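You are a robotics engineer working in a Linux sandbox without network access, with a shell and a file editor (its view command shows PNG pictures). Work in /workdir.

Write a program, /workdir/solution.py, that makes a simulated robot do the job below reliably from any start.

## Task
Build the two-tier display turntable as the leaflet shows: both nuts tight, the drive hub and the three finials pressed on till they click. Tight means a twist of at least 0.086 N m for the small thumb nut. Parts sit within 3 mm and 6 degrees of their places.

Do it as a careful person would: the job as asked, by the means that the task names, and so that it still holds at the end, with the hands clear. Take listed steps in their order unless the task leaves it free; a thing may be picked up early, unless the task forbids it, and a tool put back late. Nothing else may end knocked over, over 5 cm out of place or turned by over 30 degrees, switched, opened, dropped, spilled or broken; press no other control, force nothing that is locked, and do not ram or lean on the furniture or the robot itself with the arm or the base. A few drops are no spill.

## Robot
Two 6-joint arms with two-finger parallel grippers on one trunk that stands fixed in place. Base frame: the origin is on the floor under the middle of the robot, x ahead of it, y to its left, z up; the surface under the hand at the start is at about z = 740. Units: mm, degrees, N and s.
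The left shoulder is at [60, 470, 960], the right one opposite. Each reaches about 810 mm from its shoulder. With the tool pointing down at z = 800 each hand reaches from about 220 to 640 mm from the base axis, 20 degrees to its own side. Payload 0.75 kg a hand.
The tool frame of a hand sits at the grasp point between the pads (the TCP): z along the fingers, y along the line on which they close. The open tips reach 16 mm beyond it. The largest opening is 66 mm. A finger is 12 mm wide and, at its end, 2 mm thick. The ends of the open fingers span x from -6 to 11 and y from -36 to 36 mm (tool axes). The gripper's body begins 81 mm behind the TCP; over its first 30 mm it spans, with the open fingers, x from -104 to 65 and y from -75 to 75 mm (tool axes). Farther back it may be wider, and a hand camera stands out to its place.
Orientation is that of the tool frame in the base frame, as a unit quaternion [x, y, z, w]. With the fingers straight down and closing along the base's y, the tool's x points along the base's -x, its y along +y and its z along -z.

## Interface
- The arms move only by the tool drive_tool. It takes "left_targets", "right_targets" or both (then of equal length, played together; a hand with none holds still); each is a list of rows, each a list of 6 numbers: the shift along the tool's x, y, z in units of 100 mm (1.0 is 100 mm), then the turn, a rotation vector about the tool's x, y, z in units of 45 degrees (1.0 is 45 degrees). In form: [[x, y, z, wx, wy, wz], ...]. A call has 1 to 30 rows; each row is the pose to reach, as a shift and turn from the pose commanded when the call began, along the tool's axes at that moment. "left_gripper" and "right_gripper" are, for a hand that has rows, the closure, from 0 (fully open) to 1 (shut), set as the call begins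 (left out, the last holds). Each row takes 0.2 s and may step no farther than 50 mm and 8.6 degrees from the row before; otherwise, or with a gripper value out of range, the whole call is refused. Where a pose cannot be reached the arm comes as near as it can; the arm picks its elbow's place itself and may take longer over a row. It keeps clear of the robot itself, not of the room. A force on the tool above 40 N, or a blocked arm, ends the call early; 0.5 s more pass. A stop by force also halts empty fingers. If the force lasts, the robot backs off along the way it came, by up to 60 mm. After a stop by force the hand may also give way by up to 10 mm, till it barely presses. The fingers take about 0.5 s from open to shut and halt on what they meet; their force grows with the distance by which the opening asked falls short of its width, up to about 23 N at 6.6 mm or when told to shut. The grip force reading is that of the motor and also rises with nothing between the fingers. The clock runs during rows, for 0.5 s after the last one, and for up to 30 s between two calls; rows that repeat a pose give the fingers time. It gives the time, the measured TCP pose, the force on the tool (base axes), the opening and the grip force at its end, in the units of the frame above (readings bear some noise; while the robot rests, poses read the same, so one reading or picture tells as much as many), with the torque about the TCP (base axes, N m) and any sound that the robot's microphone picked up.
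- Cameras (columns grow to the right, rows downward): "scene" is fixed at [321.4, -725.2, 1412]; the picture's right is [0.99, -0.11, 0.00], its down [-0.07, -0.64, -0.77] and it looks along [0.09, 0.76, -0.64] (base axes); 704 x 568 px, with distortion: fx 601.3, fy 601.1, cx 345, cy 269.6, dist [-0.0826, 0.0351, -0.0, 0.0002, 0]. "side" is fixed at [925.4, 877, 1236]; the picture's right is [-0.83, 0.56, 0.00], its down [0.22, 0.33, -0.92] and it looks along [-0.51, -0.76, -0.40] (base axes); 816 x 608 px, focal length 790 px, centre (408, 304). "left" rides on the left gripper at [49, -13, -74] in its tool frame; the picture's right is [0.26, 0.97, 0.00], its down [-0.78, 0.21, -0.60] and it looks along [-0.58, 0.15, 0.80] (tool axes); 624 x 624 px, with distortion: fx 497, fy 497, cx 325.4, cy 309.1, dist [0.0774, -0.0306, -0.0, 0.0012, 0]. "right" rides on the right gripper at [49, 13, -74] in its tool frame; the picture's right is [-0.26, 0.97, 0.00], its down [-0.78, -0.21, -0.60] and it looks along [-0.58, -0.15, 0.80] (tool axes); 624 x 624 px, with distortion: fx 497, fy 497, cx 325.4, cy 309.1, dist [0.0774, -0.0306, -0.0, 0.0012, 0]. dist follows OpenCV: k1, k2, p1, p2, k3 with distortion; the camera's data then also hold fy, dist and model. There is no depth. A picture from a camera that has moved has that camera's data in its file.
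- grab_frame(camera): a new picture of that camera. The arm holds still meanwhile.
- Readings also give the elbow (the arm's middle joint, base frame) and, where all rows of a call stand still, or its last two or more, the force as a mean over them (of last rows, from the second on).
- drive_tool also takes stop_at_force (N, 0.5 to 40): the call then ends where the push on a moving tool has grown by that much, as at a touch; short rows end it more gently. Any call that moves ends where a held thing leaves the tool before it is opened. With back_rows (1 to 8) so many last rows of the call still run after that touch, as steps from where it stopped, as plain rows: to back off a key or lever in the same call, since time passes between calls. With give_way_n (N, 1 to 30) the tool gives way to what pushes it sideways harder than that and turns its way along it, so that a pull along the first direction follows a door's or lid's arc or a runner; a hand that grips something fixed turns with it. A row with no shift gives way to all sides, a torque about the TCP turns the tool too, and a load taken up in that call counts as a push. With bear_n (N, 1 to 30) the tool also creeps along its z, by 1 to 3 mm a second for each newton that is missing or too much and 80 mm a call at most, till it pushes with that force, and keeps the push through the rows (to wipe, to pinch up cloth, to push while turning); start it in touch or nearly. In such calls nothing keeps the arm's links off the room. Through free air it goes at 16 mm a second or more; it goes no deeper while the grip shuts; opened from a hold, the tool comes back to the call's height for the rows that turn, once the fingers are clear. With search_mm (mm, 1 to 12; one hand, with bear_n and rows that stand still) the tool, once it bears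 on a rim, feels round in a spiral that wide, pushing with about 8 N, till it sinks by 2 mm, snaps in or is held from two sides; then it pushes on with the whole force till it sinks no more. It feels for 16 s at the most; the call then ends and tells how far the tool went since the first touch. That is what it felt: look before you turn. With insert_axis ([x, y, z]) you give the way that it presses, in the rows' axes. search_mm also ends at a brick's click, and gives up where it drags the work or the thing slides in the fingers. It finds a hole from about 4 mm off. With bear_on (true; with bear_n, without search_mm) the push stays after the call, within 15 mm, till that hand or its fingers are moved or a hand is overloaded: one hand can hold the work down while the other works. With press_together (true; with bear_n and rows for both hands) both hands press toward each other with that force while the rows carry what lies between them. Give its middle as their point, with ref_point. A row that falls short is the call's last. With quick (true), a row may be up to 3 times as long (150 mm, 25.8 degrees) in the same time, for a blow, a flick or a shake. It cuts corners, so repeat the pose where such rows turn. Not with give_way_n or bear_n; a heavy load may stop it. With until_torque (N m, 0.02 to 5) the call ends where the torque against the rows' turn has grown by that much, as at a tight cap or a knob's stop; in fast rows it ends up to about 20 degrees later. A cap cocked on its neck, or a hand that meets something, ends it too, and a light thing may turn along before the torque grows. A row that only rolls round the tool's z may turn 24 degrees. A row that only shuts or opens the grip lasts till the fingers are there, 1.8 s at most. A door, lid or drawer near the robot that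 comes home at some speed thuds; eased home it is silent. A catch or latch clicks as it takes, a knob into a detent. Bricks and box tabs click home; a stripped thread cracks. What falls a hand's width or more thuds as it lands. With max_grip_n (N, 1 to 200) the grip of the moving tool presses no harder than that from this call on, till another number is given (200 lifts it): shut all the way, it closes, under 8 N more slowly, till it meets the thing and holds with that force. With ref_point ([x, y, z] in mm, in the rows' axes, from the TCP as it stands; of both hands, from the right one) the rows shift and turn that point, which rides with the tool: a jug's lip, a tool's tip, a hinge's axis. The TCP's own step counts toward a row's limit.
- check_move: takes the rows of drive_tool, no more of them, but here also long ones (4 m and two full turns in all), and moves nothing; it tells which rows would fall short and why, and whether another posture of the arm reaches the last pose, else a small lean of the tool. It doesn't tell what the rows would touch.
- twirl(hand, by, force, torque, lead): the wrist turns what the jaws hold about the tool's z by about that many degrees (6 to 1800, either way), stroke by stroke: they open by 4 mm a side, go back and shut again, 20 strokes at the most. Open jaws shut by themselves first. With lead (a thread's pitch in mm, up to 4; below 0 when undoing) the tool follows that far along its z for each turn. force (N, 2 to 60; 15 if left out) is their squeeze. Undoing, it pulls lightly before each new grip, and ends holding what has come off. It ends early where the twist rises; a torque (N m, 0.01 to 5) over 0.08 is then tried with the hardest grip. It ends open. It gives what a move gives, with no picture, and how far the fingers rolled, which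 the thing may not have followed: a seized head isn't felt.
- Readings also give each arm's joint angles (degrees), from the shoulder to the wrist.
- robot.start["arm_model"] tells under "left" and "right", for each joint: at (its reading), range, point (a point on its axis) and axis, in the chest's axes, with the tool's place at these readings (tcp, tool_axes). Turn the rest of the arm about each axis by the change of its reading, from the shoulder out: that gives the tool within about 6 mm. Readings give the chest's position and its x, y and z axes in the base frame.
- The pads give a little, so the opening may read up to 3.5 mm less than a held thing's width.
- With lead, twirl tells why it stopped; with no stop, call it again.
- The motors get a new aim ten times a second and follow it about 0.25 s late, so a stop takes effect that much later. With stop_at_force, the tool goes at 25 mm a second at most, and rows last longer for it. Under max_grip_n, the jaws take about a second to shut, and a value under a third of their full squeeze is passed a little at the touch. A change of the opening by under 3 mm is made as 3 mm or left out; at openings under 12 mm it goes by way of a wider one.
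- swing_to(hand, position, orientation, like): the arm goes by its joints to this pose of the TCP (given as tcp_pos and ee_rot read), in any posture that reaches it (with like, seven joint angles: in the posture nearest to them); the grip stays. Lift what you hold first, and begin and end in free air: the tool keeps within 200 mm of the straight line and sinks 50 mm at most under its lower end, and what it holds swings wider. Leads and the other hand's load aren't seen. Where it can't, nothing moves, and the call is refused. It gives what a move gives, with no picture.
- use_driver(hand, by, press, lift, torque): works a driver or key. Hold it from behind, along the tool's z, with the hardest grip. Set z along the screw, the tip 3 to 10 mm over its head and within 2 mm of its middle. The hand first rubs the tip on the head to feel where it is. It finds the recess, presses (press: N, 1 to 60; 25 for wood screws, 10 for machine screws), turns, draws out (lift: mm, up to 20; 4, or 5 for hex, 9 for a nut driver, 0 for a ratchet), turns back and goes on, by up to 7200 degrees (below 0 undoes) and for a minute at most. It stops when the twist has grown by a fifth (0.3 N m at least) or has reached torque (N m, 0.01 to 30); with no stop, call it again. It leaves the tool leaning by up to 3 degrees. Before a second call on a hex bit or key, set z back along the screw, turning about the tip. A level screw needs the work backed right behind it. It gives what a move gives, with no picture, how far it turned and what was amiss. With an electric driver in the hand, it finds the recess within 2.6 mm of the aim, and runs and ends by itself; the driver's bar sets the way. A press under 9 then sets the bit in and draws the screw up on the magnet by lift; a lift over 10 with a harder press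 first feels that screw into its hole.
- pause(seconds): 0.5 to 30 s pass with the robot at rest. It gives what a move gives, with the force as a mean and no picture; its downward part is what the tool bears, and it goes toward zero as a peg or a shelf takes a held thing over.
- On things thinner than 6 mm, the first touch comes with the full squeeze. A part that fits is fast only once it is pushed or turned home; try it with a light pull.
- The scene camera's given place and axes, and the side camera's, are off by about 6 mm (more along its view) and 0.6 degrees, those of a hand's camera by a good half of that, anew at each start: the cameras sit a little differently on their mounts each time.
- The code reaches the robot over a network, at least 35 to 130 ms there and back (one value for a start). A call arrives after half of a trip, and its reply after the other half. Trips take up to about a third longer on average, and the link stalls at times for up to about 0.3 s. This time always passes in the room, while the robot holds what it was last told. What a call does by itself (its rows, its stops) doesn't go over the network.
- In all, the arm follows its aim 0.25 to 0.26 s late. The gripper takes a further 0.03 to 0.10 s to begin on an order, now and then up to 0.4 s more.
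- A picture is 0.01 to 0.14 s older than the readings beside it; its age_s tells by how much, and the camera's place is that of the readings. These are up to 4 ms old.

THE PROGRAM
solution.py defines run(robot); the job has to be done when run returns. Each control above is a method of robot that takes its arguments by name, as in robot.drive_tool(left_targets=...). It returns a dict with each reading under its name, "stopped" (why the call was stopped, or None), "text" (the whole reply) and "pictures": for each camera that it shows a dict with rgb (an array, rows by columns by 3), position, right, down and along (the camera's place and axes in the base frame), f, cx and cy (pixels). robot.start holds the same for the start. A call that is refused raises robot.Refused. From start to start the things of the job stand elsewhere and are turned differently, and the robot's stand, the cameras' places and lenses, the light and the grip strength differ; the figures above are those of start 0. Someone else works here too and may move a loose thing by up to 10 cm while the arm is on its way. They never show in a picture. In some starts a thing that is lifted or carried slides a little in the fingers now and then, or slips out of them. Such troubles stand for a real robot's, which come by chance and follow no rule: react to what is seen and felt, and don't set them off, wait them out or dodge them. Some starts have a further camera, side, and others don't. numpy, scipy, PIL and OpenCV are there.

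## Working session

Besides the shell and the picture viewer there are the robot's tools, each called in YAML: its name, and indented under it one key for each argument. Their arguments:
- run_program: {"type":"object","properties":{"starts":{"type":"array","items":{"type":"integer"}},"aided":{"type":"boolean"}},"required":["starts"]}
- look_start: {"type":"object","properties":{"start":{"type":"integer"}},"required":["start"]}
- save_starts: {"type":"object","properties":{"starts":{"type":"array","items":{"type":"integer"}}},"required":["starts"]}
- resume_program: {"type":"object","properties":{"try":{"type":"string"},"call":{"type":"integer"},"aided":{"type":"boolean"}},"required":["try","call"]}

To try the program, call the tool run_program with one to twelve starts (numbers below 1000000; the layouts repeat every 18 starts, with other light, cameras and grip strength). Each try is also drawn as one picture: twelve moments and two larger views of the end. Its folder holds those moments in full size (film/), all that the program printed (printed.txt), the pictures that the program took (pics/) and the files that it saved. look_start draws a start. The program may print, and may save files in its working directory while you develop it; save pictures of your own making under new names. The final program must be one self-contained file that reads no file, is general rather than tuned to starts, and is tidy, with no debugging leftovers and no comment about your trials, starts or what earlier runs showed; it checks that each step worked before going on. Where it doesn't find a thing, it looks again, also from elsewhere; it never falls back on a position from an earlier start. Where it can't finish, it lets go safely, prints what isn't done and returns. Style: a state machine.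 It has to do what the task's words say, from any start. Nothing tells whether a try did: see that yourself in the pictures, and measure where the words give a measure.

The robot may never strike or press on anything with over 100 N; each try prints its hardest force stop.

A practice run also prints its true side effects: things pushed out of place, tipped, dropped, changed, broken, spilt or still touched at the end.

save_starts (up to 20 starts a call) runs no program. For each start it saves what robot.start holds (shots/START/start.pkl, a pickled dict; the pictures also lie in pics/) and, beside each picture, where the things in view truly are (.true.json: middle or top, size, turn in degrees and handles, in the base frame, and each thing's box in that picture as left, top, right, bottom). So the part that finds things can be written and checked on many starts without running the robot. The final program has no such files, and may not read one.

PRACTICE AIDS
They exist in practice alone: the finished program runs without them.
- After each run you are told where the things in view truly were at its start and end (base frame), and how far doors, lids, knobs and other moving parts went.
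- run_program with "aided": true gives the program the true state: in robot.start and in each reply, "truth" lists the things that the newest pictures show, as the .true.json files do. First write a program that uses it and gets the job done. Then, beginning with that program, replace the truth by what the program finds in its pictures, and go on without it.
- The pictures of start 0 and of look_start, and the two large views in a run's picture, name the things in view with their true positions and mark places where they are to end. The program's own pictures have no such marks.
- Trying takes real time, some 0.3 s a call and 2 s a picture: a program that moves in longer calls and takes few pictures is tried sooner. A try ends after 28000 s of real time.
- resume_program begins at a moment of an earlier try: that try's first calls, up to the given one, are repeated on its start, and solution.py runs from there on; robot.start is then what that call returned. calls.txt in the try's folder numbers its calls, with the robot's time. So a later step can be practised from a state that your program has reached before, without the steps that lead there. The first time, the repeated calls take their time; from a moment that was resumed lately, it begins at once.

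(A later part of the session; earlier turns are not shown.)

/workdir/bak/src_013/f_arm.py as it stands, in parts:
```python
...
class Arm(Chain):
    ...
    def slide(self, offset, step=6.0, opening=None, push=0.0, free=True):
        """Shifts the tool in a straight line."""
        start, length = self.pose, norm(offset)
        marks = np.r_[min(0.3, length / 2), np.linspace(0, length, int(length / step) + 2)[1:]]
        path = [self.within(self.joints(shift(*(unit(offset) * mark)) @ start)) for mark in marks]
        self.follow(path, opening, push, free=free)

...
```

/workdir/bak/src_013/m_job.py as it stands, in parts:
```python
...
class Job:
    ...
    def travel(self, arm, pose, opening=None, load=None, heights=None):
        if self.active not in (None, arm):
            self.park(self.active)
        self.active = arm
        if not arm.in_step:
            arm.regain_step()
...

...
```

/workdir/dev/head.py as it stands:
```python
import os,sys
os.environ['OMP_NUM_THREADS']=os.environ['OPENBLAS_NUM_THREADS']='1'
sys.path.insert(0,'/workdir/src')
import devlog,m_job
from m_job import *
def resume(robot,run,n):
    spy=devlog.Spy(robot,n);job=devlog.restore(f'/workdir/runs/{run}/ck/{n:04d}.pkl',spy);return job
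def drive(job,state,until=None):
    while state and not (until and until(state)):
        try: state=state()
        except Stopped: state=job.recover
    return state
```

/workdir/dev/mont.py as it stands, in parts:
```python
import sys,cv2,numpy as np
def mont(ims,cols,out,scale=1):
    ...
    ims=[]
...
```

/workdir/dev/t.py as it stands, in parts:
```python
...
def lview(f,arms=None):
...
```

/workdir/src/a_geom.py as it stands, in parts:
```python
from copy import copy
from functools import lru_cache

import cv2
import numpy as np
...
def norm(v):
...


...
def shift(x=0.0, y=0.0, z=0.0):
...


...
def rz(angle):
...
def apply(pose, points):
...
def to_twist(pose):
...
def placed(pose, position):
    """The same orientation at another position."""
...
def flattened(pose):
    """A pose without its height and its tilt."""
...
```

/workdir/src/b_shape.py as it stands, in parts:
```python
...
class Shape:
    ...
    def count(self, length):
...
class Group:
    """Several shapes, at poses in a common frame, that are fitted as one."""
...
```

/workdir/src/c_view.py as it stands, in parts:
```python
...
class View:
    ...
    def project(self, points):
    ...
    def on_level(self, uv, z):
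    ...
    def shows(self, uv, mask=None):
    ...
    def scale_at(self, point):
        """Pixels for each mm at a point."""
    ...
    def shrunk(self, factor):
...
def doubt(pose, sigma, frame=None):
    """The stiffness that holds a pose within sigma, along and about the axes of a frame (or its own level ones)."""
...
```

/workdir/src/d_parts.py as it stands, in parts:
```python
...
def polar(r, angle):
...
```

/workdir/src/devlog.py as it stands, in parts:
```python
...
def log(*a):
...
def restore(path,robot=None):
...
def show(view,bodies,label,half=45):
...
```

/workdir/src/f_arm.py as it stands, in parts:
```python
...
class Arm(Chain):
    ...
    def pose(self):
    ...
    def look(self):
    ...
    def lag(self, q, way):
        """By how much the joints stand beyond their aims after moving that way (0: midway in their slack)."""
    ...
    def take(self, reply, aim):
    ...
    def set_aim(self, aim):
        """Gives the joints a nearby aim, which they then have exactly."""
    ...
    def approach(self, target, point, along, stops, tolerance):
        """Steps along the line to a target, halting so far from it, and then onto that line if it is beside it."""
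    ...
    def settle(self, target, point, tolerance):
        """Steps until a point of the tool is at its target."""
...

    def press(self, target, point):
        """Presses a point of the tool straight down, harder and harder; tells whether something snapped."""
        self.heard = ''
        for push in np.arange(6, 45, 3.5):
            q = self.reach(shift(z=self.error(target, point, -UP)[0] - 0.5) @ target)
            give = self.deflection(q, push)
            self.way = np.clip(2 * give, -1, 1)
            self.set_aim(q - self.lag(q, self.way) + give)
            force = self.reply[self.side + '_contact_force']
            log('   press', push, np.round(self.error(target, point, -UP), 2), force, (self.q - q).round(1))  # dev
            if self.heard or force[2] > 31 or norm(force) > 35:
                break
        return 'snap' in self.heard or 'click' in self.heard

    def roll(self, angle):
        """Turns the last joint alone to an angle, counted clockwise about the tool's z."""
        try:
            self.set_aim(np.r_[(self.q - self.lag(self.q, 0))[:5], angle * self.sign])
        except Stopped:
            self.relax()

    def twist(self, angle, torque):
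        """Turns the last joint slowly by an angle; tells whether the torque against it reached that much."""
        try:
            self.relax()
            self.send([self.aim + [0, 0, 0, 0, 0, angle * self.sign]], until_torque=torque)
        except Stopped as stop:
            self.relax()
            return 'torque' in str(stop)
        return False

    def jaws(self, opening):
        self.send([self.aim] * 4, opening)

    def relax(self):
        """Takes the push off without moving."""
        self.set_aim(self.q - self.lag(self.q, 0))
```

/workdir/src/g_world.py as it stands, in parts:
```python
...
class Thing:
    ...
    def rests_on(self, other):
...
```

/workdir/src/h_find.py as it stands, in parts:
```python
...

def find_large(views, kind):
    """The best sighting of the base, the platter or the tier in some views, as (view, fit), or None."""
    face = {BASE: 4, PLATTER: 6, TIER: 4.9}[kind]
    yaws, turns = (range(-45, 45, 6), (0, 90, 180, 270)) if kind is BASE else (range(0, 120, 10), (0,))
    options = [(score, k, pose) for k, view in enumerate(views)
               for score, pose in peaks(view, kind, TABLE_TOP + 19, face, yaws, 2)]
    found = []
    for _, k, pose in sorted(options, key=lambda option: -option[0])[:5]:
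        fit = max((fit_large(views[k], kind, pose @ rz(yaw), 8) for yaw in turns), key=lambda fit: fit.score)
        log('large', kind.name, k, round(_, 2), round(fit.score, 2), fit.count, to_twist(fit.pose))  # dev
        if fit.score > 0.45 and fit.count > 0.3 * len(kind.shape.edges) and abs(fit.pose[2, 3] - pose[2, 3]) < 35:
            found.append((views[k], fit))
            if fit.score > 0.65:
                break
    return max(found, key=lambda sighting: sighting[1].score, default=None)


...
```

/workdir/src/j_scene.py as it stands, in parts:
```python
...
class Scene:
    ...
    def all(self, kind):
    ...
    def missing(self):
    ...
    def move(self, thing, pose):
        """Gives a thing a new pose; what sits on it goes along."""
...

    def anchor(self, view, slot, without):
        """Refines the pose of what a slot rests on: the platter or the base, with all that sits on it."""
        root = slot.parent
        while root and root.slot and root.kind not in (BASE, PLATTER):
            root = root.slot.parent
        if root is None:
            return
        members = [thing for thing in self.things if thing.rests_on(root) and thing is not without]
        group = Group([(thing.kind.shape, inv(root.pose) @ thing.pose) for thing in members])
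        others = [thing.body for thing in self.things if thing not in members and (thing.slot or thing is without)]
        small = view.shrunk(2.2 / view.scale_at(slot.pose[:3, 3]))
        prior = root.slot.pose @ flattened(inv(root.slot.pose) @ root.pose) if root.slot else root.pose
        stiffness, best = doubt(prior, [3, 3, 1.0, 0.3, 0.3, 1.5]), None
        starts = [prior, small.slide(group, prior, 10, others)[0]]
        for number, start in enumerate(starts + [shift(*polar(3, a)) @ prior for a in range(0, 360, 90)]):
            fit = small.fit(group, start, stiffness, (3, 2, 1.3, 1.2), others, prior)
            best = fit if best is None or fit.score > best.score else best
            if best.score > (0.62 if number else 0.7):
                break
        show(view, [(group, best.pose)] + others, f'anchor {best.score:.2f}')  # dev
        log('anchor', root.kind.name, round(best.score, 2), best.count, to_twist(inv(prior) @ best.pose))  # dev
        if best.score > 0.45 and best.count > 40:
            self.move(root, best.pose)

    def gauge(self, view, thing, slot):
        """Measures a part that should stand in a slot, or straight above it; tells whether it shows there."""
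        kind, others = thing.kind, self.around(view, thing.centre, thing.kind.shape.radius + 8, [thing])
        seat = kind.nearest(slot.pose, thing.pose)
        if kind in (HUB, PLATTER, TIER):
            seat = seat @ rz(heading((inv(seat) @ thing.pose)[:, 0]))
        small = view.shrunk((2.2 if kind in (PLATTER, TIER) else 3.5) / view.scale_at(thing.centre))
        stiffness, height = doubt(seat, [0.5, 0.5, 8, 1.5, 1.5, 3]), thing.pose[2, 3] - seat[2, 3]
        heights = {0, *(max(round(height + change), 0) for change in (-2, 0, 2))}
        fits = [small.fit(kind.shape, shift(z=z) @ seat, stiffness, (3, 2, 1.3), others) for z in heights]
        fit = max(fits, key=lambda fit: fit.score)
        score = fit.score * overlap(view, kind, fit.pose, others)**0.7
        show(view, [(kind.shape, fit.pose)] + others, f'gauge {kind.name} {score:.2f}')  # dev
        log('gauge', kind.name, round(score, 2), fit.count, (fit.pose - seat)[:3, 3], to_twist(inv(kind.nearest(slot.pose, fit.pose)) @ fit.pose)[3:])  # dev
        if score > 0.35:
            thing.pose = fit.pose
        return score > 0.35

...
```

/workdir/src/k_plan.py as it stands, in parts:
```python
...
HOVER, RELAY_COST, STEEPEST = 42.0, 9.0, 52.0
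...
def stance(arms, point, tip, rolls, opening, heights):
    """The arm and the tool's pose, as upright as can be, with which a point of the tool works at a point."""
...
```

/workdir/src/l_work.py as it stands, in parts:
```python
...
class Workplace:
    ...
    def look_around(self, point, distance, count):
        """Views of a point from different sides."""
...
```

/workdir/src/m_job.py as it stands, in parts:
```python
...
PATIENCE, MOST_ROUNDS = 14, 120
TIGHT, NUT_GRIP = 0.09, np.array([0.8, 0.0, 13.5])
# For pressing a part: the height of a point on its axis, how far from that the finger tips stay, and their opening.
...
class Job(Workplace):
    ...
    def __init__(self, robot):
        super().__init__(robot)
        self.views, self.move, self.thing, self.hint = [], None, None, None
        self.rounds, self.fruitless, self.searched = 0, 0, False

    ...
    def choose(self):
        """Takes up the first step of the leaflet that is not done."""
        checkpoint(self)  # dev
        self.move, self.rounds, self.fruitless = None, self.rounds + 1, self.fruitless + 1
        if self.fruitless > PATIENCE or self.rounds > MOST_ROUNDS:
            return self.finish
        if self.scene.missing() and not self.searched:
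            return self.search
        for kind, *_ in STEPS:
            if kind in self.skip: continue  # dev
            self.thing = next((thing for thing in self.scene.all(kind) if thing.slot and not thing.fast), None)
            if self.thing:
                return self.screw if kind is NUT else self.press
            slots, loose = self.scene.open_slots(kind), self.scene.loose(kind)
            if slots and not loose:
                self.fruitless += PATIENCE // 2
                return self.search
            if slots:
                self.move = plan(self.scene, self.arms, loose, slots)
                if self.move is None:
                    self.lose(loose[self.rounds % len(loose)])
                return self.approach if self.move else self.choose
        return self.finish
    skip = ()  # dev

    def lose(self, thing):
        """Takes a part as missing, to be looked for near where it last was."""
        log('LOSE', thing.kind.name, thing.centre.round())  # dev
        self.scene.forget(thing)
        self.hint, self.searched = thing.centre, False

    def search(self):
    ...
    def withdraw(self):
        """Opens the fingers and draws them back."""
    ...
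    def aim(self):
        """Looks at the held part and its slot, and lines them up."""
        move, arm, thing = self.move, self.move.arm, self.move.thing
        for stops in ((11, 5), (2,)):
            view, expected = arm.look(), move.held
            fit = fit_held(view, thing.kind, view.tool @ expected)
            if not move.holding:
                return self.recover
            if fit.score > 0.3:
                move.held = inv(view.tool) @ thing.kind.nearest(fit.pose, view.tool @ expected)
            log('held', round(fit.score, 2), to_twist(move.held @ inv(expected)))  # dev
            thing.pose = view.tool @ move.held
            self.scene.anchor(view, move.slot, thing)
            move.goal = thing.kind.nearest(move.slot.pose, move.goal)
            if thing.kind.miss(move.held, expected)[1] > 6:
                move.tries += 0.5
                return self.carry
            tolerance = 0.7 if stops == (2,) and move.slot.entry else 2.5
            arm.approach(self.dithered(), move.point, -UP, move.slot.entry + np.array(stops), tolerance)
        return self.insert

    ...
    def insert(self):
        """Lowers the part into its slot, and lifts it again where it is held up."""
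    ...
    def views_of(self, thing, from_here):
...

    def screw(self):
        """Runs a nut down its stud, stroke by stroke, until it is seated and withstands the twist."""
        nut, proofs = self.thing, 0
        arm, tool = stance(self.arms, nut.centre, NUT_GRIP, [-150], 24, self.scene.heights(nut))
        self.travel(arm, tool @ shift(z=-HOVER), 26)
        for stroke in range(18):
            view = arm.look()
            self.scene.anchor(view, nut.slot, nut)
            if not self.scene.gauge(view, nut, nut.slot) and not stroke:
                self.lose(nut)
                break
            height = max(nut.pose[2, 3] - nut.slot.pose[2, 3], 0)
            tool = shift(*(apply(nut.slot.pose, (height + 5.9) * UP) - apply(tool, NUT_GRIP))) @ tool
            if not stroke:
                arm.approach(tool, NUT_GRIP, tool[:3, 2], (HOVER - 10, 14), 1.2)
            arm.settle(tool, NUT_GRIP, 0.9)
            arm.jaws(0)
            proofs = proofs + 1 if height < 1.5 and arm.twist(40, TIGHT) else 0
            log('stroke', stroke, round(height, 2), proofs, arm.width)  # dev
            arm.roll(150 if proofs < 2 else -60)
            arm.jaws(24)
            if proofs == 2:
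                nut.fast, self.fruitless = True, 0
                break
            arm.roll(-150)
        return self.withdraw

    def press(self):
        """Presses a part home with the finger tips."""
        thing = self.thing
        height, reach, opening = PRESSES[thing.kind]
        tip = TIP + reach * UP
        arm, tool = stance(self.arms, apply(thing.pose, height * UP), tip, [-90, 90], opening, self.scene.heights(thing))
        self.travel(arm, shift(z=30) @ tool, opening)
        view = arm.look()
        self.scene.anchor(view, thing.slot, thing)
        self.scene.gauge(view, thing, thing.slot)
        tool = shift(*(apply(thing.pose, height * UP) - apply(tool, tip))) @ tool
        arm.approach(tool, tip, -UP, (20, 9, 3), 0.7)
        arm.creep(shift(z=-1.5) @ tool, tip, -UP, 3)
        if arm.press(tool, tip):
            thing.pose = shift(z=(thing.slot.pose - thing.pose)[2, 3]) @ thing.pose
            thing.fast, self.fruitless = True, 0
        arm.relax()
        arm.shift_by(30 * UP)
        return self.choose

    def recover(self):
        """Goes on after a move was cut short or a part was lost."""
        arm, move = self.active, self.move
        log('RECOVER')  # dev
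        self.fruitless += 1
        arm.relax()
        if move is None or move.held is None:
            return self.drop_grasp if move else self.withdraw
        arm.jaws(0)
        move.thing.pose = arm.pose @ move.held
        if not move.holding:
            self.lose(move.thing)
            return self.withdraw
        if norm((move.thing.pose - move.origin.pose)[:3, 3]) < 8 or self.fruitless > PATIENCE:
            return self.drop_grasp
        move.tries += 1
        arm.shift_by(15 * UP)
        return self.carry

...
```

```bash
cd /workdir; cat src/c_view.py; grep -n "def \|^class " src/b_shape.py
```

```text
from b_shape import *  # dev

# ---------------------------------------------------------------------------
# Pictures, and fitting shapes to their edges
# ---------------------------------------------------------------------------

OPPONENT = np.float32([[1 / 3, 1 / 3, 1 / 3], [0.9, -0.9, 0], [0.45, 0.45, -0.9]])


def sample(image, uv):
    """Bilinear samples of an image at an array (n, m, 2) of pixels."""
    return cv2.remap(image, np.ascontiguousarray(uv, np.float32), None, cv2.INTER_LINEAR,
                     borderMode=cv2.BORDER_REPLICATE)


class View:
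    """An undistorted picture with the camera's pose and the things that may hide others in it."""

    def __init__(self, picture, pose=None, balance=np.ones(3)):
        self.f, self.middle = picture['f'], np.array([picture['cx'], picture['cy']], float)
        lens = np.array([[self.f, 0, picture['cx']], [0, picture.get('fy', self.f), picture['cy']], [0, 0, 1]])
        pinhole = lens.copy()
        pinhole[1, 1] = self.f
        self.size = np.array(picture['rgb'].shape[1::-1])
        maps = cv2.initUndistortRectifyMap(lens, np.array(picture.get('dist', np.zeros(5)), float), None,
                                           pinhole, tuple(self.size), cv2.CV_32FC1)
        rgb = cv2.remap(np.float32(picture['rgb']), *maps, cv2.INTER_CUBIC, borderMode=cv2.BORDER_REPLICATE)
        self.valid = cv2.erode(np.uint8((maps[0] > 0) & (maps[0] < self.size[0] - 1) & (maps[1] > 0)
                                        & (maps[1] < self.size[1] - 1)), np.ones((7, 7)), borderValue=0)
        self.rgb = cv2.GaussianBlur(np.clip(rgb, 0, 255), (0, 0), 0.6)
        self.balance = np.float32(balance)
        self.lab = cv2.transform(self.rgb, OPPONENT)
        self.given = np.eye(4)
        self.given[:3] = np.c_[picture['right'], picture['down'], picture['along'], picture['position']]
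        self.given = to_pose(to_twist(self.given))
        self.pose = self.given if pose is None else pose
        self.blockers, self.maps = [], {}

    def project(self, points):
        local = apply(inv(self.pose), points)
        return self.middle + self.f * local[..., :2] / np.maximum(local[..., 2:], 1e-3)

    def rays(self, uv):
        uv = np.asarray(uv, float)
        flat = np.concatenate([(uv - self.middle) / self.f, np.ones(uv.shape[:-1] + (1,))], -1)
        return unit(flat) @ self.pose[:3, :3].T

    def on_level(self, uv, z):
        rays = self.rays(uv)
        return self.pose[:3, 3] + rays * (z - self.pose[2, 3]) / np.minimum(rays[..., 2:], -1e-3)

    def shows(self, uv, mask=None):
        pixel = np.clip(np.round(uv), 0, self.size - 1).astype(int)
        return (self.valid if mask is None else mask)[pixel[..., 1], pixel[..., 0]] > 0

    def uncovered(self, bodies=(), margin=4):
        """A mask of the pixels that show neither the fingers nor any of some (shape, pose) pairs."""
        mask = self.valid.copy()
        for shape, pose in self.blockers + list(bodies):
            for solid in shape.solids:
                corners = apply(pose, solid)
                if apply(inv(self.pose), corners)[:, 2].min() > 1:
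                    cv2.fillConvexPoly(mask, cv2.convexHull(np.int32(self.project(corners).clip(-9999, 9999))), 0)
        return cv2.erode(mask, np.ones((2 * margin + 1,) * 2))

    def bare_of_fingers(self, uv):
        if 'scene' not in self.maps:
            self.maps['scene'] = self.uncovered()
        return self.shows(uv, self.maps['scene'])

    def scale_at(self, point):
        """Pixels for each mm at a point."""
        return self.f / max(apply(inv(self.pose), point)[2], 20)

    def shrunk(self, factor):
        if factor > 0.8:
            return self
        small = copy(self)
        small.rgb, small.lab, small.valid = (cv2.resize(image, None, None, factor, factor, cv2.INTER_AREA)
                                             for image in (self.rgb, self.lab, self.valid))
        small.f, small.middle = self.f * factor, (self.middle + 0.5) * factor - 0.5
        small.size, small.maps = np.array(small.valid.shape[::-1]), {}
        small.valid[[0, -1]] = small.valid[:, [0, -1]] = 0
        return small

    def colour(self, name):
        """How much each pixel looks like the named colour, from 0 to 1."""
        if name not in self.maps:
            self.maps[name] = np.float32(colour_likeness(name, self.rgb * self.balance))
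        return self.maps[name]

    def depth(self, rays, things, margin=0.0):
        """The distance along each ray to the nearest of some (shape, pose) pairs."""
        nearest = np.full(len(rays), np.inf)
        for shape, pose in things:
            eye = apply(inv(pose), self.pose[:3, 3])
            nearest = np.minimum(nearest, shape.cast(eye, rays @ pose[:3, :3], -margin)[0])
        return nearest

    def sees(self, points, others=()):
        offset = np.atleast_2d(points) - self.pose[:3, 3]
        clear = self.depth(unit(offset), self.blockers + list(others)) > np.linalg.norm(offset, axis=1)
        return clear & self.shows(self.project(np.atleast_2d(points)))

    def edges(self, shape, pose, others=(), margin=0.8):
        """The visible edge samples of a shape: points, tangents, and the colours left and right of them."""
        eye = apply(inv(pose), self.pose[:3, 3])
        points, tangents, keep = shape.outline(eye)
        rays, reach = unit(points - eye), np.linalg.norm(points - eye, axis=1)
        aside = np.cross(rays, tangents)
        keep &= (np.linalg.norm(aside, axis=1) > 0.25) & self.shows(self.project(apply(pose, points)))
        index = np.flatnonzero(keep)
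        index = index[shape.cast(eye, rays[index], 0.06)[0] > reach[index] - 0.1]
        hidden = self.depth(rays[index] @ pose[:3, :3].T, self.blockers + list(others), margin)
        index = index[hidden > reach[index] + 0.5]
        names = np.array(shape.colours + [None], object)
        sides = []
        for side in (-1, 1):
            step = side * unit(aside[index]) * (2.0 / self.f + 0.25 / reach[index, None])
            distance, which = shape.cast(eye, unit(rays[index] + step))
            sides.append(names[np.where(np.isfinite(distance), which, -1)])
        return Edges(points[index], tangents[index], sides, index)

    def locate(self, edges, pose):
        """Pixels of edge samples, and the edges' normals there."""
        points = apply(pose, edges.points)
        uv = self.project(points)
        along = unit(self.project(points + 0.1 * edges.tangents @ pose[:3, :3].T) - uv)
        return uv, np.c_[-along[:, 1], along[:, 0]]

    def profiles(self, edges, uv, normal, reach):
        """Edge strength and quality along each normal, at whole pixels from -reach to reach."""
        steps = np.arange(-reach - 3, reach + 4)
        grid = uv[:, None] + steps[:, None] * normal[:, None]
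        along = normal[:, None, ::-1] * [1.3, -1.3]
        lab = (sample(self.lab, grid) + sample(self.lab, grid + along) + sample(self.lab, grid - along)) / 3
        strength = np.linalg.norm(lab[:, 4:-2] - lab[:, 2:-4], axis=2)
        contrast = strength / (lab[:, 3:-3, 0] + 30)
        quality = contrast**2 / (contrast**2 + 0.07**2)
        for name, sign in edges.signs.items():
            rows = sign != 0
            like = sample(self.colour(name), grid[rows])
            rise = (like[:, 6:] - like[:, :-6]) * sign[rows, None]
            quality[rows] *= 0.25 + 0.75 * np.clip(rise * 1.6, 0, 1)
        return strength, quality

    def match(self, edges, pose, spread):
        """For each sample the best edge near it: its pixel, the normal and how good it is."""
        uv, normal = self.locate(edges, pose)
        reach = int(np.ceil(2.5 * spread)) + 1
        strength, quality = self.profiles(edges, uv, normal, reach)
        before, here, after = strength[:, :-2], strength[:, 1:-1], strength[:, 2:]
        peak = (here >= before) & (here > after)
        offset = np.arange(1 - reach, reach) + peak * 0.5 * (after - before) / np.maximum(
            2 * here - before - after, 1e-6)
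        quality = quality[:, 1:-1] * peak
        best = (np.arange(len(uv)), np.argmax(quality * np.exp(-0.5 * (offset / spread)**2), axis=1))
        return uv + offset[best][:, None] * normal, normal, quality[best]

    def slide(self, shape, pose, reach, others=()):
        """Shifts a shape across the picture, by up to reach pixels, to where its edges fit best."""
        edges = self.edges(shape, pose, others)
        if len(edges.points) < 8:
            return pose, 0.0
        uv, normal = self.locate(edges, pose)
        offsets = np.arange(-reach, reach + 1, 2.0)
        moves = np.stack(np.meshgrid(offsets, offsets), -1).reshape(-1, 2)
        rows = np.arange(0, len(uv), len(uv) // 200 + 1)
        grid = uv[rows, None] + moves
        before, after = (grid + 2 * side * normal[rows, None] for side in (-1, 1))
        a, b = sample(self.lab, before), sample(self.lab, after)
        contrast = np.linalg.norm(b - a, axis=2) / (0.5 * (a + b)[..., 0] + 30)
        quality = contrast**2 / (contrast**2 + 0.12**2)
        for name, sign in edges.signs.items():
            sign = sign[rows]
            rise = sample(self.colour(name), after + normal[rows, None]) - sample(
                self.colour(name), before - normal[rows, None])
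            quality *= np.where(sign[:, None] != 0, 0.25 + 0.75 * np.clip(1.6 * rise * sign[:, None], 0, 1), 1)
        score = quality.mean(0)
        centre = apply(pose, edges.points.mean(0))
        offset = centre - self.pose[:3, 3]
        ray = self.rays(self.project(centre) + moves[score.argmax()])
        return shift(*(ray * norm(offset) - offset)) @ pose, float(score.max())

    def fit(self, shape, pose, stiffness, spreads=(4, 2, 1.2), others=(), prior=None):
        """Refines a shape's pose, which is held to the prior one with the given stiffness."""
        prior = pose if prior is None else prior
        result = Fit(pose, 0.0, 0, stiffness)
        for i, spread in enumerate(spreads):
            if i in (0, len(spreads) - 1):
                edges = self.edges(shape, pose, others)
            if len(edges.points) < 8:
                return result
            target, normal, quality = self.match(edges, pose, spread)
            for _ in range(4):
                in_camera = inv(self.pose) @ pose
                x = apply(in_camera, edges.points)
                miss = ((target - self.middle - self.f * x[:, :2] / x[:, 2:]) * normal).sum(1)
                push = np.c_[normal, -(normal * x[:, :2]).sum(1) / x[:, 2]] * self.f / x[:, 2:] @ in_camera[:3, :3]
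                rows = np.c_[push, np.radians(np.cross(edges.points, push))]
                weight = quality / (1 + (miss / (0.5 * spread))**2)**2
                scale = 2.0 / (1 + weight.sum() / 60)
                information = scale * (rows.T * weight) @ rows + stiffness
                pull = scale * rows.T @ (weight * miss) - stiffness @ to_twist(inv(prior) @ pose)
                pose = pose @ to_pose(np.linalg.solve(information, pull))
        score = float(np.mean(quality * np.exp(-0.5 * (miss / 0.9)**2)))
        return Fit(pose, score, len(miss), information)


class Edges:
    """Edge samples of a shape in its own frame; signs tell on which side a colour lies."""

    def __init__(self, points, tangents, sides, index):
        self.points, self.tangents, self.index = points, tangents, index
        self.signs = {name: (sides[1] == name).astype(int) - (sides[0] == name)
                      for name in set(np.r_[sides[0], sides[1]]) if name}
        self.signs = {name: sign for name, sign in self.signs.items() if sign.any()}


class Fit:
    """A fitted pose, the share of its edges that were found, their number, and the pose's information."""

    def __init__(self, pose, score, count, information):
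        self.pose, self.score, self.count, self.information = pose, score, count, information
        self.rank = score


def doubt(pose, sigma, frame=None):
    """The stiffness that holds a pose within sigma, along and about the axes of a frame (or its own level ones)."""
    inside = inv(shift(*pose[:3, 3]) if frame is None else frame) @ pose
    axes = np.kron(np.eye(2), inside[:3, :3])
    axes[:3, 3:] = np.radians(np.cross(inside[:3, 3], inside[:3, :3].T).T)
    return axes.T @ np.diag(1 / np.square(np.array(sigma, float))) @ axes


def ramp(x, low, high):
    return np.clip((x - low) / (high - low), 0, 1)


def colour_likeness(name, rgb):
    r, g, b = (rgb[..., i] + 4 for i in range(3))
    if name == 'blue':
        return ramp(b / r, 1.25, 1.7)
    if name == 'green':
        return ramp(g / np.maximum(r, b), 1.12, 1.4)
    if name == 'red':
        return ramp(r / g, 1.5, 2.0) * ramp(b / g, 0.68, 0.82)
    if name == 'orange':
        return ramp(r / g, 1.45, 1.75) * ramp(b / g, 0.75, 0.62)
    if name == 'brass':
        return ramp(b / g, 0.66, 0.5) * ramp(r / g, 1.48, 1.33) * ramp(r / g, 0.85, 0.98)
    if name == 'black':
        return ramp(np.maximum(r, g), 95, 55)
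    if name == 'grey':
        return ramp(b / r, 0.8, 0.96)
    raise KeyError(name)
8:class Shape:
11:    def __init__(self, spacing=1.5):
15:    def solid(self, corners, colour=None):
19:    def curve(self, points, tangents, crease=False):
22:    def count(self, length):
25:    def line(self, a, b, crease=False):
31:    def circle(self, r, z, at=np.eye(4), start=0.0, end=360.0):
37:    def prism(self, outline, z0, z1, colour=None, at=np.eye(4), edges=True):
44:    def box(self, x0, x1, y0, y1, z0, z1, colour=None, at=np.eye(4), edges=True):
47:    def lathe(self, profile, colour=None, at=np.eye(4), rims=None):
61:    def ball(self, r, z, colour=None):
67:    def close(self):
87:    def clearance(self, points):
92:    def outline(self, eye):
114:    def cast(self, eye, rays, shrink=0.0):
130:class Group:
133:    def __init__(self, bodies):
137:    def outline(self, eye):
144:    def cast(self, eye, rays, shrink=0.0):
```

```bash
cd /workdir; export OMP_NUM_THREADS=1; python - <<'EOF'
import re
def sub(path,a,b):
    s=open(path).read(); assert s.count(a)==1,(path,a,s.count(a)); open(path,'w').write(s.replace(a,b))
def between(path,a,b,new):
    s=open(path).read(); i=s.index(a); j=s.index(b,i); open(path,'w').write(s[:i]+new+s[j:])
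between('src/f_arm.py','    def twist(self','    def jaws(self','''    def twist(self, angle, torque):
        """Turns the last joint by an angle; tells whether the torque against it reached that much on the way."""
        rows = [[0, 0, 0, 0, 0, a / 45] for a in np.linspace(0, angle, min(30, abs(angle) // 4) + 1)[1:]]
        self.relax()
        try:
            self.take(self.robot.drive_tool(**{self.side + '_targets': rows}, until_torque=torque),
                      self.aim + [0, 0, 0, 0, 0, angle * self.sign])
        except Stopped as stop:
            if 'torque' not in str(stop):
                raise
            self.relax()
            return True
        return False

''')
sub('src/f_arm.py','''        try:
            self.set_aim(np.r_[(self.q - self.lag(self.q, 0))[:5], angle * self.sign])
        except Stopped:
            self.relax()
''','''        self.set_aim(np.r_[(self.q - self.lag(self.q, 0))[:5], angle * self.sign])
''')
between('src/j_scene.py','    def anchor(self','    def gauge(self','''    def anchor(self, view, root, without=None):
        """Refines the pose of the platter or the base under a thing, with all on it; tells whether it shows."""
        while root and root.slot and root.kind not in (BASE, PLATTER):
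            root = root.slot.parent
        if root is None:
            return False
        members = [thing for thing in self.things if thing.rests_on(root) and thing is not without]
        group = Group([(thing.kind.shape, inv(root.pose) @ thing.pose) for thing in members])
        others = [thing.body for thing in self.things if thing not in members and (thing.slot or thing is without)]
        small = view.shrunk(2.2 / view.scale_at((without or root).centre))
        prior = root.slot.pose @ flattened(inv(root.slot.pose) @ root.pose) if root.slot else root.pose
        stiffness, best = doubt(prior, [3, 3, 1.0, 0.3, 0.3, 1.5]), None
        starts = [prior, small.slide(group, prior, 10, others)[0]]
        for number, start in enumerate(starts + [shift(*polar(3, a)) @ prior for a in range(0, 360, 90)]):
            fit = small.fit(group, start, stiffness, (3, 2, 1.3, 1.2), others, prior)
            best = fit if best is None or fit.score > best.score else best
            if best.score > (0.62 if number else 0.7):
                break
        if best.score < 0.45:
            best = max(best, find_moved(small, group, prior, others), key=lambda fit: fit.score)
        show(view, [(group, best.pose)] + others, f'anchor {best.score:.2f}')  # dev
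        log('anchor', root.kind.name, round(best.score, 2), best.count, to_twist(inv(prior) @ best.pose))  # dev
        if best.score < 0.45 or best.count < 40:
            return False
        change = flattened(best.pose) @ inv(flattened(root.pose))
        if norm((best.pose - root.pose)[:2, 3]) > 3:
            for thing in self.things:
                if not thing.rests_on(root) and thing is not without:
                    thing.pose = change @ thing.pose if root.kind is BASE else thing.pose
        self.move(root, best.pose)
        return True

''')
sub('src/h_find.py','def find_large(views, kind):','''def find_moved(view, shape, pose, others):
    """The fit of a large shape that may have slid and turned on the level."""
    coarse, fits = view.shrunk(0.8 / view.scale_at(pose[:3, 3])), []
    for yaw in (0, -4, 4, -9, 9):
        start = coarse.slide(shape, pose @ rz(yaw), 36, others)[0]
        start = placed(start, view.on_level(view.project(start[:3, 3]), pose[2, 3]))
        stiffness = doubt(start, [15, 15, 1.0, 0.3, 0.3, 4])
        rough = coarse.fit(shape, start, stiffness, (4, 3, 2, 1.5), others)
        fits.append(view.fit(shape, rough.pose, stiffness, (3, 2, 1.3, 1.2), others, start))
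        fits[-1].score *= fits[-1].count > 120
    return max(fits, key=lambda fit: fit.score)


def find_large(views, kind):''')
p='src/m_job.py'
s=open(p).read().replace('self.scene.anchor(view, move.slot, thing)','self.scene.anchor(view, move.slot.parent, thing)').replace('self.scene.anchor(view, thing.slot, thing)','self.scene.anchor(view, thing.slot.parent, thing)');open(p,'w').write(s)
between(p,'    def screw(self','    def press(self','''    def screw(self):
        """Runs a nut down its stud, stroke by stroke, until it is seated and withstands the twist."""
        nut, snug, proofs = self.thing, False, 0
        arm, tool = stance(self.arms, nut.centre, NUT_GRIP, [-150], 24, self.scene.heights(nut))
        self.travel(arm, tool @ shift(z=-HOVER), 26)
        for stroke in range(18):
            height = max(nut.pose[2, 3] - nut.slot.pose[2, 3], 0)
            if stroke % 3 == 0 and not self.scene.anchor(arm.look(), nut.slot.parent, nut):
                self.shaken = True
                break
            nut.pose = shift(z=height) @ nut.slot.pose
            tool = shift(*(nut.centre - apply(tool, NUT_GRIP))) @ tool
            if not stroke:
                arm.approach(tool, NUT_GRIP, tool[:3, 2], (HOVER - 10, 14), 1.2)
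            arm.settle(tool, NUT_GRIP, 1.0)
            arm.jaws(0)
            if arm.width < 10:
                self.lose(nut)
                break
            start = arm.q[5]
            snug, proven = (arm.twist(28, TIGHT),) * 2 if snug else (arm.twist(300, SNUG), False)
            proofs = proofs + 1 if proven else 0
            nut.pose = shift(z=-PITCH * abs(arm.q[5] - start) / 360) @ nut.pose
            log('stroke', stroke, round(height, 2), snug, proofs, arm.width, round(abs(arm.q[5] - start)), arm.reply[arm.side + '_grip_force'])  # dev
            arm.jaws(24)
            if proofs == 2:
                return self.check_nut
            arm.roll(-150)
        return self.withdraw

    def check_nut(self):
        """Looks whether a nut that withstands the twist is down on the motor's ear."""
        nut, heights = self.thing, []
        self.withdraw()
        for view in self.views_of(nut, True):
            self.scene.anchor(view, nut.slot.parent, nut)
            if self.scene.gauge(view, nut, nut.slot):
                heights.append(nut.pose[2, 3] - nut.slot.pose[2, 3])
            if heights and min(heights) < 1.5:
                nut.pose, nut.fast, self.fruitless = nut.slot.pose, True, 0
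                break
        return self.choose

    def realign(self):
        """Looks for the base anew, as the mat may have been pushed."""
        base, self.shaken = self.scene.all(BASE)[0], False
        any(self.scene.anchor(view, base) for view in self.look_around(base.centre, 260, 3))
        return self.choose

''')
sub(p,"TIGHT, NUT_GRIP = 0.09, np.array([0.8, 0.0, 13.5])","SNUG, TIGHT, PITCH = 0.055, 0.092, 0.7\nNUT_GRIP = np.array([0.8, 0.0, 13.5])")
sub(p,"self.rounds, self.fruitless, self.searched = 0, 0, False","self.rounds, self.fruitless, self.searched, self.shaken = 0, 0, False, False")
sub(p,"""        if self.scene.missing() and not self.searched:""","""        if self.shaken:
            return self.realign
        if self.scene.missing() and not self.searched:""")
sub(p,"""        self.fruitless += 1
        arm.relax()""","""        self.fruitless, self.shaken = self.fruitless + 1, True
        arm.relax()""")
sub(p,"    skip = ()  # dev","    skip, shaken = (), False  # dev")
EOF
cat dev/t.py | head -40; cat > /tmp/a.py <<'EOF'
import sys;sys.path.insert(0,'/workdir/dev')
from head import *
from t import lview
import time
for run,ck,ns in (('025_start8',129,(186,194,208)),('025_start5',129,(209,223,236))):
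    for n in ns:
        job=devlog.restore(f'/workdir/runs/{run}/ck/{ck:04d}.pkl')
        v=lview(run,n);nut=[t for t in job.scene.all(NUT) if t.slot][0]
        t=time.time();print(n,job.scene.anchor(v,nut.slot.parent,nut),round(time.time()-t,1))
EOF
python /tmp/a.py
```

```text
import sys;sys.path.insert(0,'/workdir/src');sys.path.insert(0,'/workdir/dev')
import pickle,glob,time,json
from m_job import *
import devlog
from mont import mont
from d import pk,draw,top
class Fake:
    Refused=RuntimeError
    def __init__(s,n=1): s.start=pk(f'/workdir/shots/{n}/start.pkl')
def lview(f,arms=None):
    j=pk(f);p=j['picture'];p['rgb']=cv2.imdecode(p['jpg'],1)[:,:,::-1]
    if arms: a=arms[j['side']=='right']
    else:
        a=Arm(Fake(),j['side']);a.offsets,a.mount,a.drift,a.footing=j['offsets'],j['mount'],j.get('drift',a.drift),j.get('footing',a.footing)
    if not arms: a.balance=j.get('balance',a.balance)
    a.width=j['width'];v=a.view(p);v.number=int(f[-8:-4]);return v
def crop(v,P,half,things=(),sc=400,gam=0.75,text=None):
    c=v.project(np.array(P,float));r=max(half*v.f/np.linalg.norm(P-v.pose[:3,3]),6)
    im=cv2.resize(draw(v,list(things),sc/2/int(r),(*c,r),gam=gam),(sc,sc),interpolation=cv2.INTER_AREA)
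    if text: cv2.putText(im,text,(3,14),0,0.45,(0,0,0),3);cv2.putText(im,text,(3,14),0,0.45,(0,255,255),1)
    return im
def load(run,n=None):
    job=devlog.restore(sorted(glob.glob(f'runs/{run}/ck/*.pkl'))[0] if n is None else f'runs/{run}/ck/{n:04d}.pkl');job.views=[lview(f,job.arms) for f in sorted(glob.glob(f'runs/{run}/views/*.pkl'))[:28]];return job
def truth(start):
    out={}
    for f in glob.glob(f'shots/{start%18}/pics/*true.json'):
        j=json.load(open(f))
        for t in j if isinstance(j,list) else j['things']: out[(t['name'],*t['centre'])]=t
    return list(out.values())Traceback (most recent call last):
  File "/tmp/a.py", line 8, in <module>
    v=lview(run,n);nut=[t for t in job.scene.all(NUT) if t.slot][0]
  File "/workdir/dev/t.py", line 11, in lview
    j=pk(f);p=j['picture'];p['rgb']=cv2.imdecode(p['jpg'],1)[:,:,::-1]
  File "/workdir/dev/d.py", line 6, in pk
    def pk(f): return pickle.load(open(f,'rb'))
                                  ~~~~^^^^^^^^
FileNotFoundError: [Errno 2] No such file or directory: '025_start8'
```

```bash
cd /workdir; export OMP_NUM_THREADS=1; sed -i "s|lview(run,n)|lview(f'/workdir/runs/{run}/views/{n:04d}.pkl')|" /tmp/a.py; python /tmp/a.py
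```

```text
anchor base 0.21 707 [15.94  1.09 -1.22 -0.19 -0.2  -0.09]
186 False 0.6
anchor base 0.44 390 [39.89 -4.29  2.5  -0.11 -0.11  1.44]
194 False 0.5
anchor base 0.41 749 [39.15 -2.54  0.34 -0.28 -0.19  0.53]
208 False 0.6
anchor base 0.21 612 [11.21 -0.38 -0.34  0.04 -0.02  0.51]
209 False 0.5
anchor base 0.65 318 [17.81 -6.85  0.06 -0.13 -0.04  0.46]
223 True 0.3
anchor base 0.69 597 [14.5  -4.26  0.14 -0.14 -0.05  0.7 ]
236 True 0.5
```

```bash
cd /workdir; export OMP_NUM_THREADS=1; python dev/mont.py /tmp/m.png 3 0.7 runs/025_start8/dbg/0179_anchor.jpg runs/025_start8/dbg/0186_anchor.jpg runs/025_start8/dbg/0208_anchor.jpg
```

```text
(no output)
```

View /tmp/m.png

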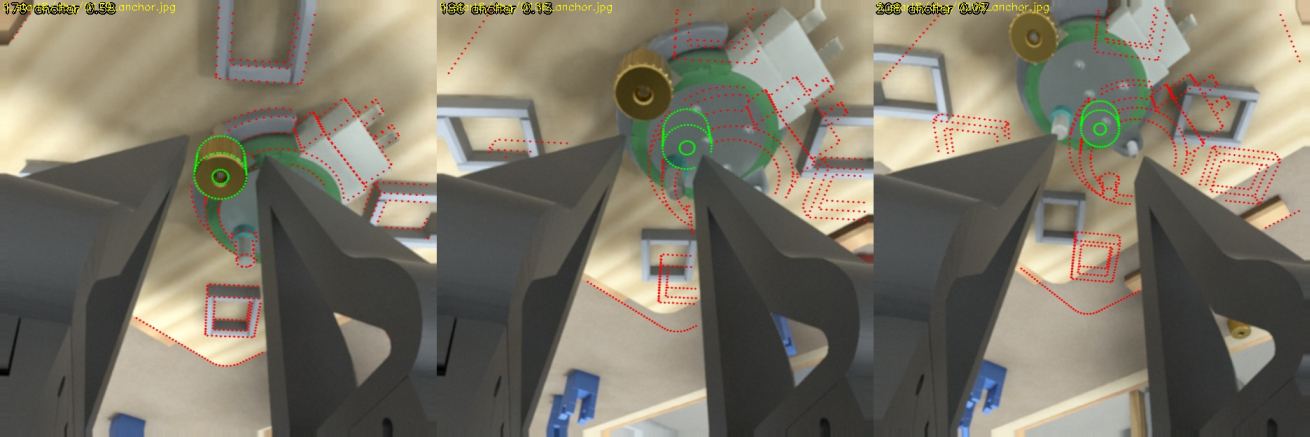

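```bash
cd /workdir; export OMP_NUM_THREADS=1; cat > dev/ed.py <<'EOF'
def sub(path,a,b,n=1):
    path='/workdir/src/'+path;s=open(path).read(); assert s.count(a)==n,(path,a,s.count(a)); open(path,'w').write(s.replace(a,b))
def between(path,a,b,new):
    path='/workdir/src/'+path;s=open(path).read(); i=s.index(a); j=s.index(b,i) if b else len(s); open(path,'w').write(s[:i]+new+s[j:])
EOF
python - <<'EOF'
import sys;sys.path.insert(0,'/workdir/dev')
from ed import *
between('h_find.py','def find_moved','def find_large','''def find_moved(view, shape, pose, others):
    """The fit of a large shape that may have slid and turned on the level."""
    edges = view.edges(shape, pose, others)
    coarse, options = view.shrunk(0.8 / view.scale_at(pose[:3, 3])), []
    if len(edges.points) < 120:
        return Fit(pose, 0.0, 0, None)
    for x, y, yaw in product((-30, -10, 10, 30), (-30, -10, 10, 30), (-5, 0, 5)):
        start, score = coarse.slide(shape, shift(x, y) @ pose @ rz(yaw), 10, others)
        options.append((score, placed(start, view.on_level(view.project(start[:3, 3]), pose[2, 3]))))
    fits = []
    for _, start in sorted(options, key=lambda option: -option[0])[:4]:
        stiffness = doubt(start, [15, 15, 1.0, 0.3, 0.3, 4])
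        rough = coarse.fit(shape, start, stiffness, (4, 3, 2, 1.5), others)
        fits.append(view.fit(shape, rough.pose, stiffness, (3, 2, 1.3, 1.2), others, start))
    return max(fits, key=lambda fit: fit.score)


''')
sub('a_geom.py','from functools import lru_cache\n','from functools import lru_cache\nfrom itertools import product\n')
EOF
python /tmp/a.py
```

```text
anchor base 0.4 699 [20.98 -2.11  0.99 -0.27 -0.27  0.39]
186 False 0.7
anchor base 0.44 388 [39.94 -4.27  2.54 -0.15 -0.12  1.01]
194 False 0.6
anchor base 0.41 748 [39.15 -2.52  0.38 -0.28 -0.21  0.62]
208 False 0.8
anchor base 0.68 574 [18.24 -6.91 -0.17 -0.14 -0.07  0.76]
209 True 0.7
anchor base 0.65 318 [17.81 -6.85  0.06 -0.13 -0.04  0.46]
223 True 0.4
anchor base 0.69 597 [14.5  -4.27  0.13 -0.13 -0.04  0.69]
236 True 0.7
```

run_program:
  starts: [1,5,8]

```text
start 1: the program ran to its end; ended at 1164 s after 903 calls; force stops 0; side effects: none; picture: runs/026_start1/film.png
truly, at the start (base frame, mm): green gear motor middle [310.0, 14.0, 767.0], turned 179.0 degrees; roller bracket middle [357.0, 77.0, 766.0], turned 162.0 degrees; orange roller middle [365.0, -65.0, 762.0], turned 6.0 degrees; roller bracket middle [295.0, 329.0, 766.0], turned -164.0 degrees; orange roller middle [365.0, -123.0, 762.0], turned 6.0 degrees; roller bracket middle [296.0, 425.0, 766.0], turned -82.0 degrees; orange roller middle [365.0, -181.0, 762.0], turned 6.0 degrees; roller bracket middle [344.0, 252.0, 766.0], turned -143.0 degrees; orange roller middle [365.0, -239.0, 762.0], turned 6.0 degrees; black platter middle [517.0, 432.0, 767.0], turned -13.0 degrees; pillar middle [505.0, -60.0, 788.0], turned -90.0 degrees; pillar middle [505.0, -110.0, 788.0], turned -90.0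 degrees; pillar middle [505.0, -160.0, 788.0], turned -90.0 degrees; white upper tier middle [595.0, -220.0, 771.0], turned -90.0 degrees; small thumb nut middle [436.0, -326.0, 755.0], turned -45.0 degrees; small thumb nut middle [543.0, -317.0, 755.0], turned -23.0 degrees
truly, at the end (base frame, mm): green gear motor middle [489.0, 65.0, 779.0], turned -90.0 degrees; roller bracket middle [537.0, 42.0, 778.0], turned 135.0 degrees; orange roller middle [442.0, 138.0, 791.0], turned 92.0 degrees; roller bracket middle [441.0, 139.0, 778.0], turned 135.0 degrees; orange roller middle [536.0, 43.0, 791.0], turned -135.0 degrees; roller bracket middle [441.0, 43.0, 778.0], turned -135.0 degrees; orange roller middle [442.0, 44.0, 791.0], turned 135.0 degrees; roller bracket middle [537.0, 139.0, 778.0], turned -135.0 degrees; orange roller middle [537.0, 139.0, 791.0], turned -45.0 degrees; black platter middle [517.0, 432.0, 767.0], turned -13.0 degrees; pillar middle [505.0, -60.0, 788.0], turned -90.0 degrees; pillar middle [505.0, -110.0, 788.0], turned -90.0 degrees; pillar middle [505.0, -160.0, 788.0], turned -90.0 degrees; white upper tier middle [595.0, -220.0, 771.0], turned -90.0 degrees; small thumb nut middle [460.0, 77.0, 787.0], turned -8.0 degrees; small thumb nut middle [518.0, 77.0, 787.0], turned 13.0 degrees
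Not done: 1 of 1 platter parts are not in place and fast.
Not done: 3 of 3 pillar parts are not in place and fast.
Not done: 1 of 1 tier parts are not in place and fast.
Not done: 3 of 3 finial parts are not in place and fast.

start 5: the program ran to its end; ended at 735 s after 435 calls; force stops 0; side effects: none; picture: runs/026_start5/film.png
truly, at the start (base frame, mm): green gear motor middle [658.0, 218.0, 767.0], turned -109.0 degrees; roller bracket middle [362.0, 123.0, 766.0], turned -180.0 degrees; orange roller middle [365.0, 35.0, 762.0], turned -176.0 degrees; roller bracket middle [361.0, 581.0, 766.0], turned 108.0 degrees; orange roller middle [365.0, -23.0, 762.0], turned -176.0 degrees; roller bracket middle [442.0, 311.0, 766.0], turned -23.0 degrees; orange roller middle [365.0, -81.0, 762.0], turned -176.0 degrees; roller bracket middle [326.0, 432.0, 766.0], turned 150.0 degrees; orange roller middle [365.0, -139.0, 762.0], turned -176.0 degrees; black platter middle [562.0, 517.0, 768.0], turned 34.0 degrees; pillar middle [505.0, 40.0, 788.0], turned -90.0 degrees; pillar middle [505.0, -10.0, 788.0], turned -90.0 degrees; pillar middle [505.0, -60.0, 788.0], turned -90.0 degrees; white upper tier middle [595.0, -120.0, 771.0], turned -90.0 degrees; small thumb nut middle [343.0, 184.0, 755.0], turned 15.0 degrees; small thumb nut middle [358.0, -176.0, 755.0], turned 52.0 degrees
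truly, at the end (base frame, mm): green gear motor middle [491.0, 165.0, 779.0], turned -90.0 degrees; roller bracket middle [362.0, 123.0, 766.0], turned -180.0 degrees; orange roller middle [365.0, 35.0, 762.0], turned 108.0 degrees; roller bracket middle [361.0, 581.0, 766.0], turned 108.0 degrees; orange roller middle [365.0, -23.0, 762.0], turned 108.0 degrees; roller bracket middle [442.0, 311.0, 766.0], turned -23.0 degrees; orange roller middle [365.0, -81.0, 762.0], turned 108.0 degrees; roller bracket middle [326.0, 432.0, 766.0], turned 150.0 degrees; orange roller middle [365.0, -139.0, 762.0], turned 109.0 degrees; black platter middle [562.0, 517.0, 768.0], turned 34.0 degrees; pillar middle [505.0, 40.0, 788.0], turned -90.0 degrees; pillar middle [505.0, -10.0, 788.0], turned -90.0 degrees; pillar middle [505.0, -60.0, 788.0], turned -90.0 degrees; white upper tier middle [595.0, -120.0, 771.0], turned -90.0 degrees; small thumb nut middle [461.0, 176.0, 787.0], turned 36.0 degrees; small thumb nut middle [519.0, 176.0, 787.0], turned 110.0 degrees
Not done: 1 of 1 hub parts are not in place and fast.
Not done: 4 of 4 bracket parts are not in place and fast.
Not done: 4 of 4 roller parts are not in place and fast.
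Not done: 1 of 1 platter parts are not in place and fast.
Not done: 3 of 3 pillar parts are not in place and fast.
Not done: 1 of 1 tier parts are not in place and fast.
Not done: 3 of 3 finial parts are not in place and fast.

start 8: the program ran to its end; ended at 873 s after 648 calls; force stops 0; side effects: none; picture: runs/026_start8/film.png
truly, at the start (base frame, mm): green gear motor middle [590.0, 114.0, 767.0], turned -90.0 degrees; roller bracket middle [619.0, 384.0, 766.0], turned 107.0 degrees; orange roller middle [365.0, 135.0, 762.0], turned -170.0 degrees; roller bracket middle [364.0, 335.0, 766.0], turned 81.0 degrees; orange roller middle [365.0, 77.0, 762.0], turned -170.0 degrees; roller bracket middle [372.0, 516.0, 766.0], turned -170.0 degrees; orange roller middle [365.0, 19.0, 762.0], turned -170.0 degrees; roller bracket middle [352.0, 573.0, 766.0], turned -54.0 degrees; orange roller middle [365.0, -39.0, 762.0], turned -170.0 degrees; black platter middle [499.0, 676.0, 765.0], turned 98.0 degrees; pillar middle [505.0, 140.0, 788.0], turned -90.0 degrees; pillar middle [505.0, 90.0, 788.0], turned -90.0 degrees; pillar middle [505.0, 40.0, 788.0], turned -90.0 degrees; white upper tier middle [595.0, -20.0, 771.0], turned -90.0 degrees; small thumb nut middle [297.0, 305.0, 755.0], turned -16.0 degrees; small thumb nut middle [366.0, 178.0, 755.0], turned -127.0 degrees
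truly, at the end (base frame, mm): green gear motor middle [490.0, 265.0, 779.0], turned -90.0 degrees; roller bracket middle [539.0, 338.0, 778.0], turned 45.0 degrees; orange roller middle [442.0, 338.0, 791.0], turned 100.0 degrees; roller bracket middle [442.0, 338.0, 778.0], turned 135.0 degrees; orange roller middle [538.0, 338.0, 791.0], turned 79.0 degrees; roller bracket middle [537.0, 241.0, 778.0], turned 135.0 degrees; orange roller middle [537.0, 241.0, 791.0], turned -113.0 degrees; roller bracket middle [441.0, 242.0, 778.0], turned -135.0 degrees; orange roller middle [441.0, 243.0, 791.0], turned -45.0 degrees; black platter middle [499.0, 676.0, 765.0], turned 98.0 degrees; pillar middle [505.0, 140.0, 788.0], turned -90.0 degrees; pillar middle [505.0, 90.0, 788.0], turned -90.0 degrees; pillar middle [505.0, 40.0, 788.0], turned -90.0 degrees; white upper tier middle [595.0, -20.0, 771.0], turned -90.0 degrees; small thumb nut middle [518.0, 276.0, 787.0], turned 2.0 degrees; small thumb nut middle [461.0, 276.0, 787.0], turned -145.0 degrees
Not done: 1 of 1 platter parts are not in place and fast.
Not done: 3 of 3 pillar parts are not in place and fast.
Not done: 1 of 1 tier parts are not in place and fast.
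Not done: 3 of 3 finial parts are not in place and fast.
```

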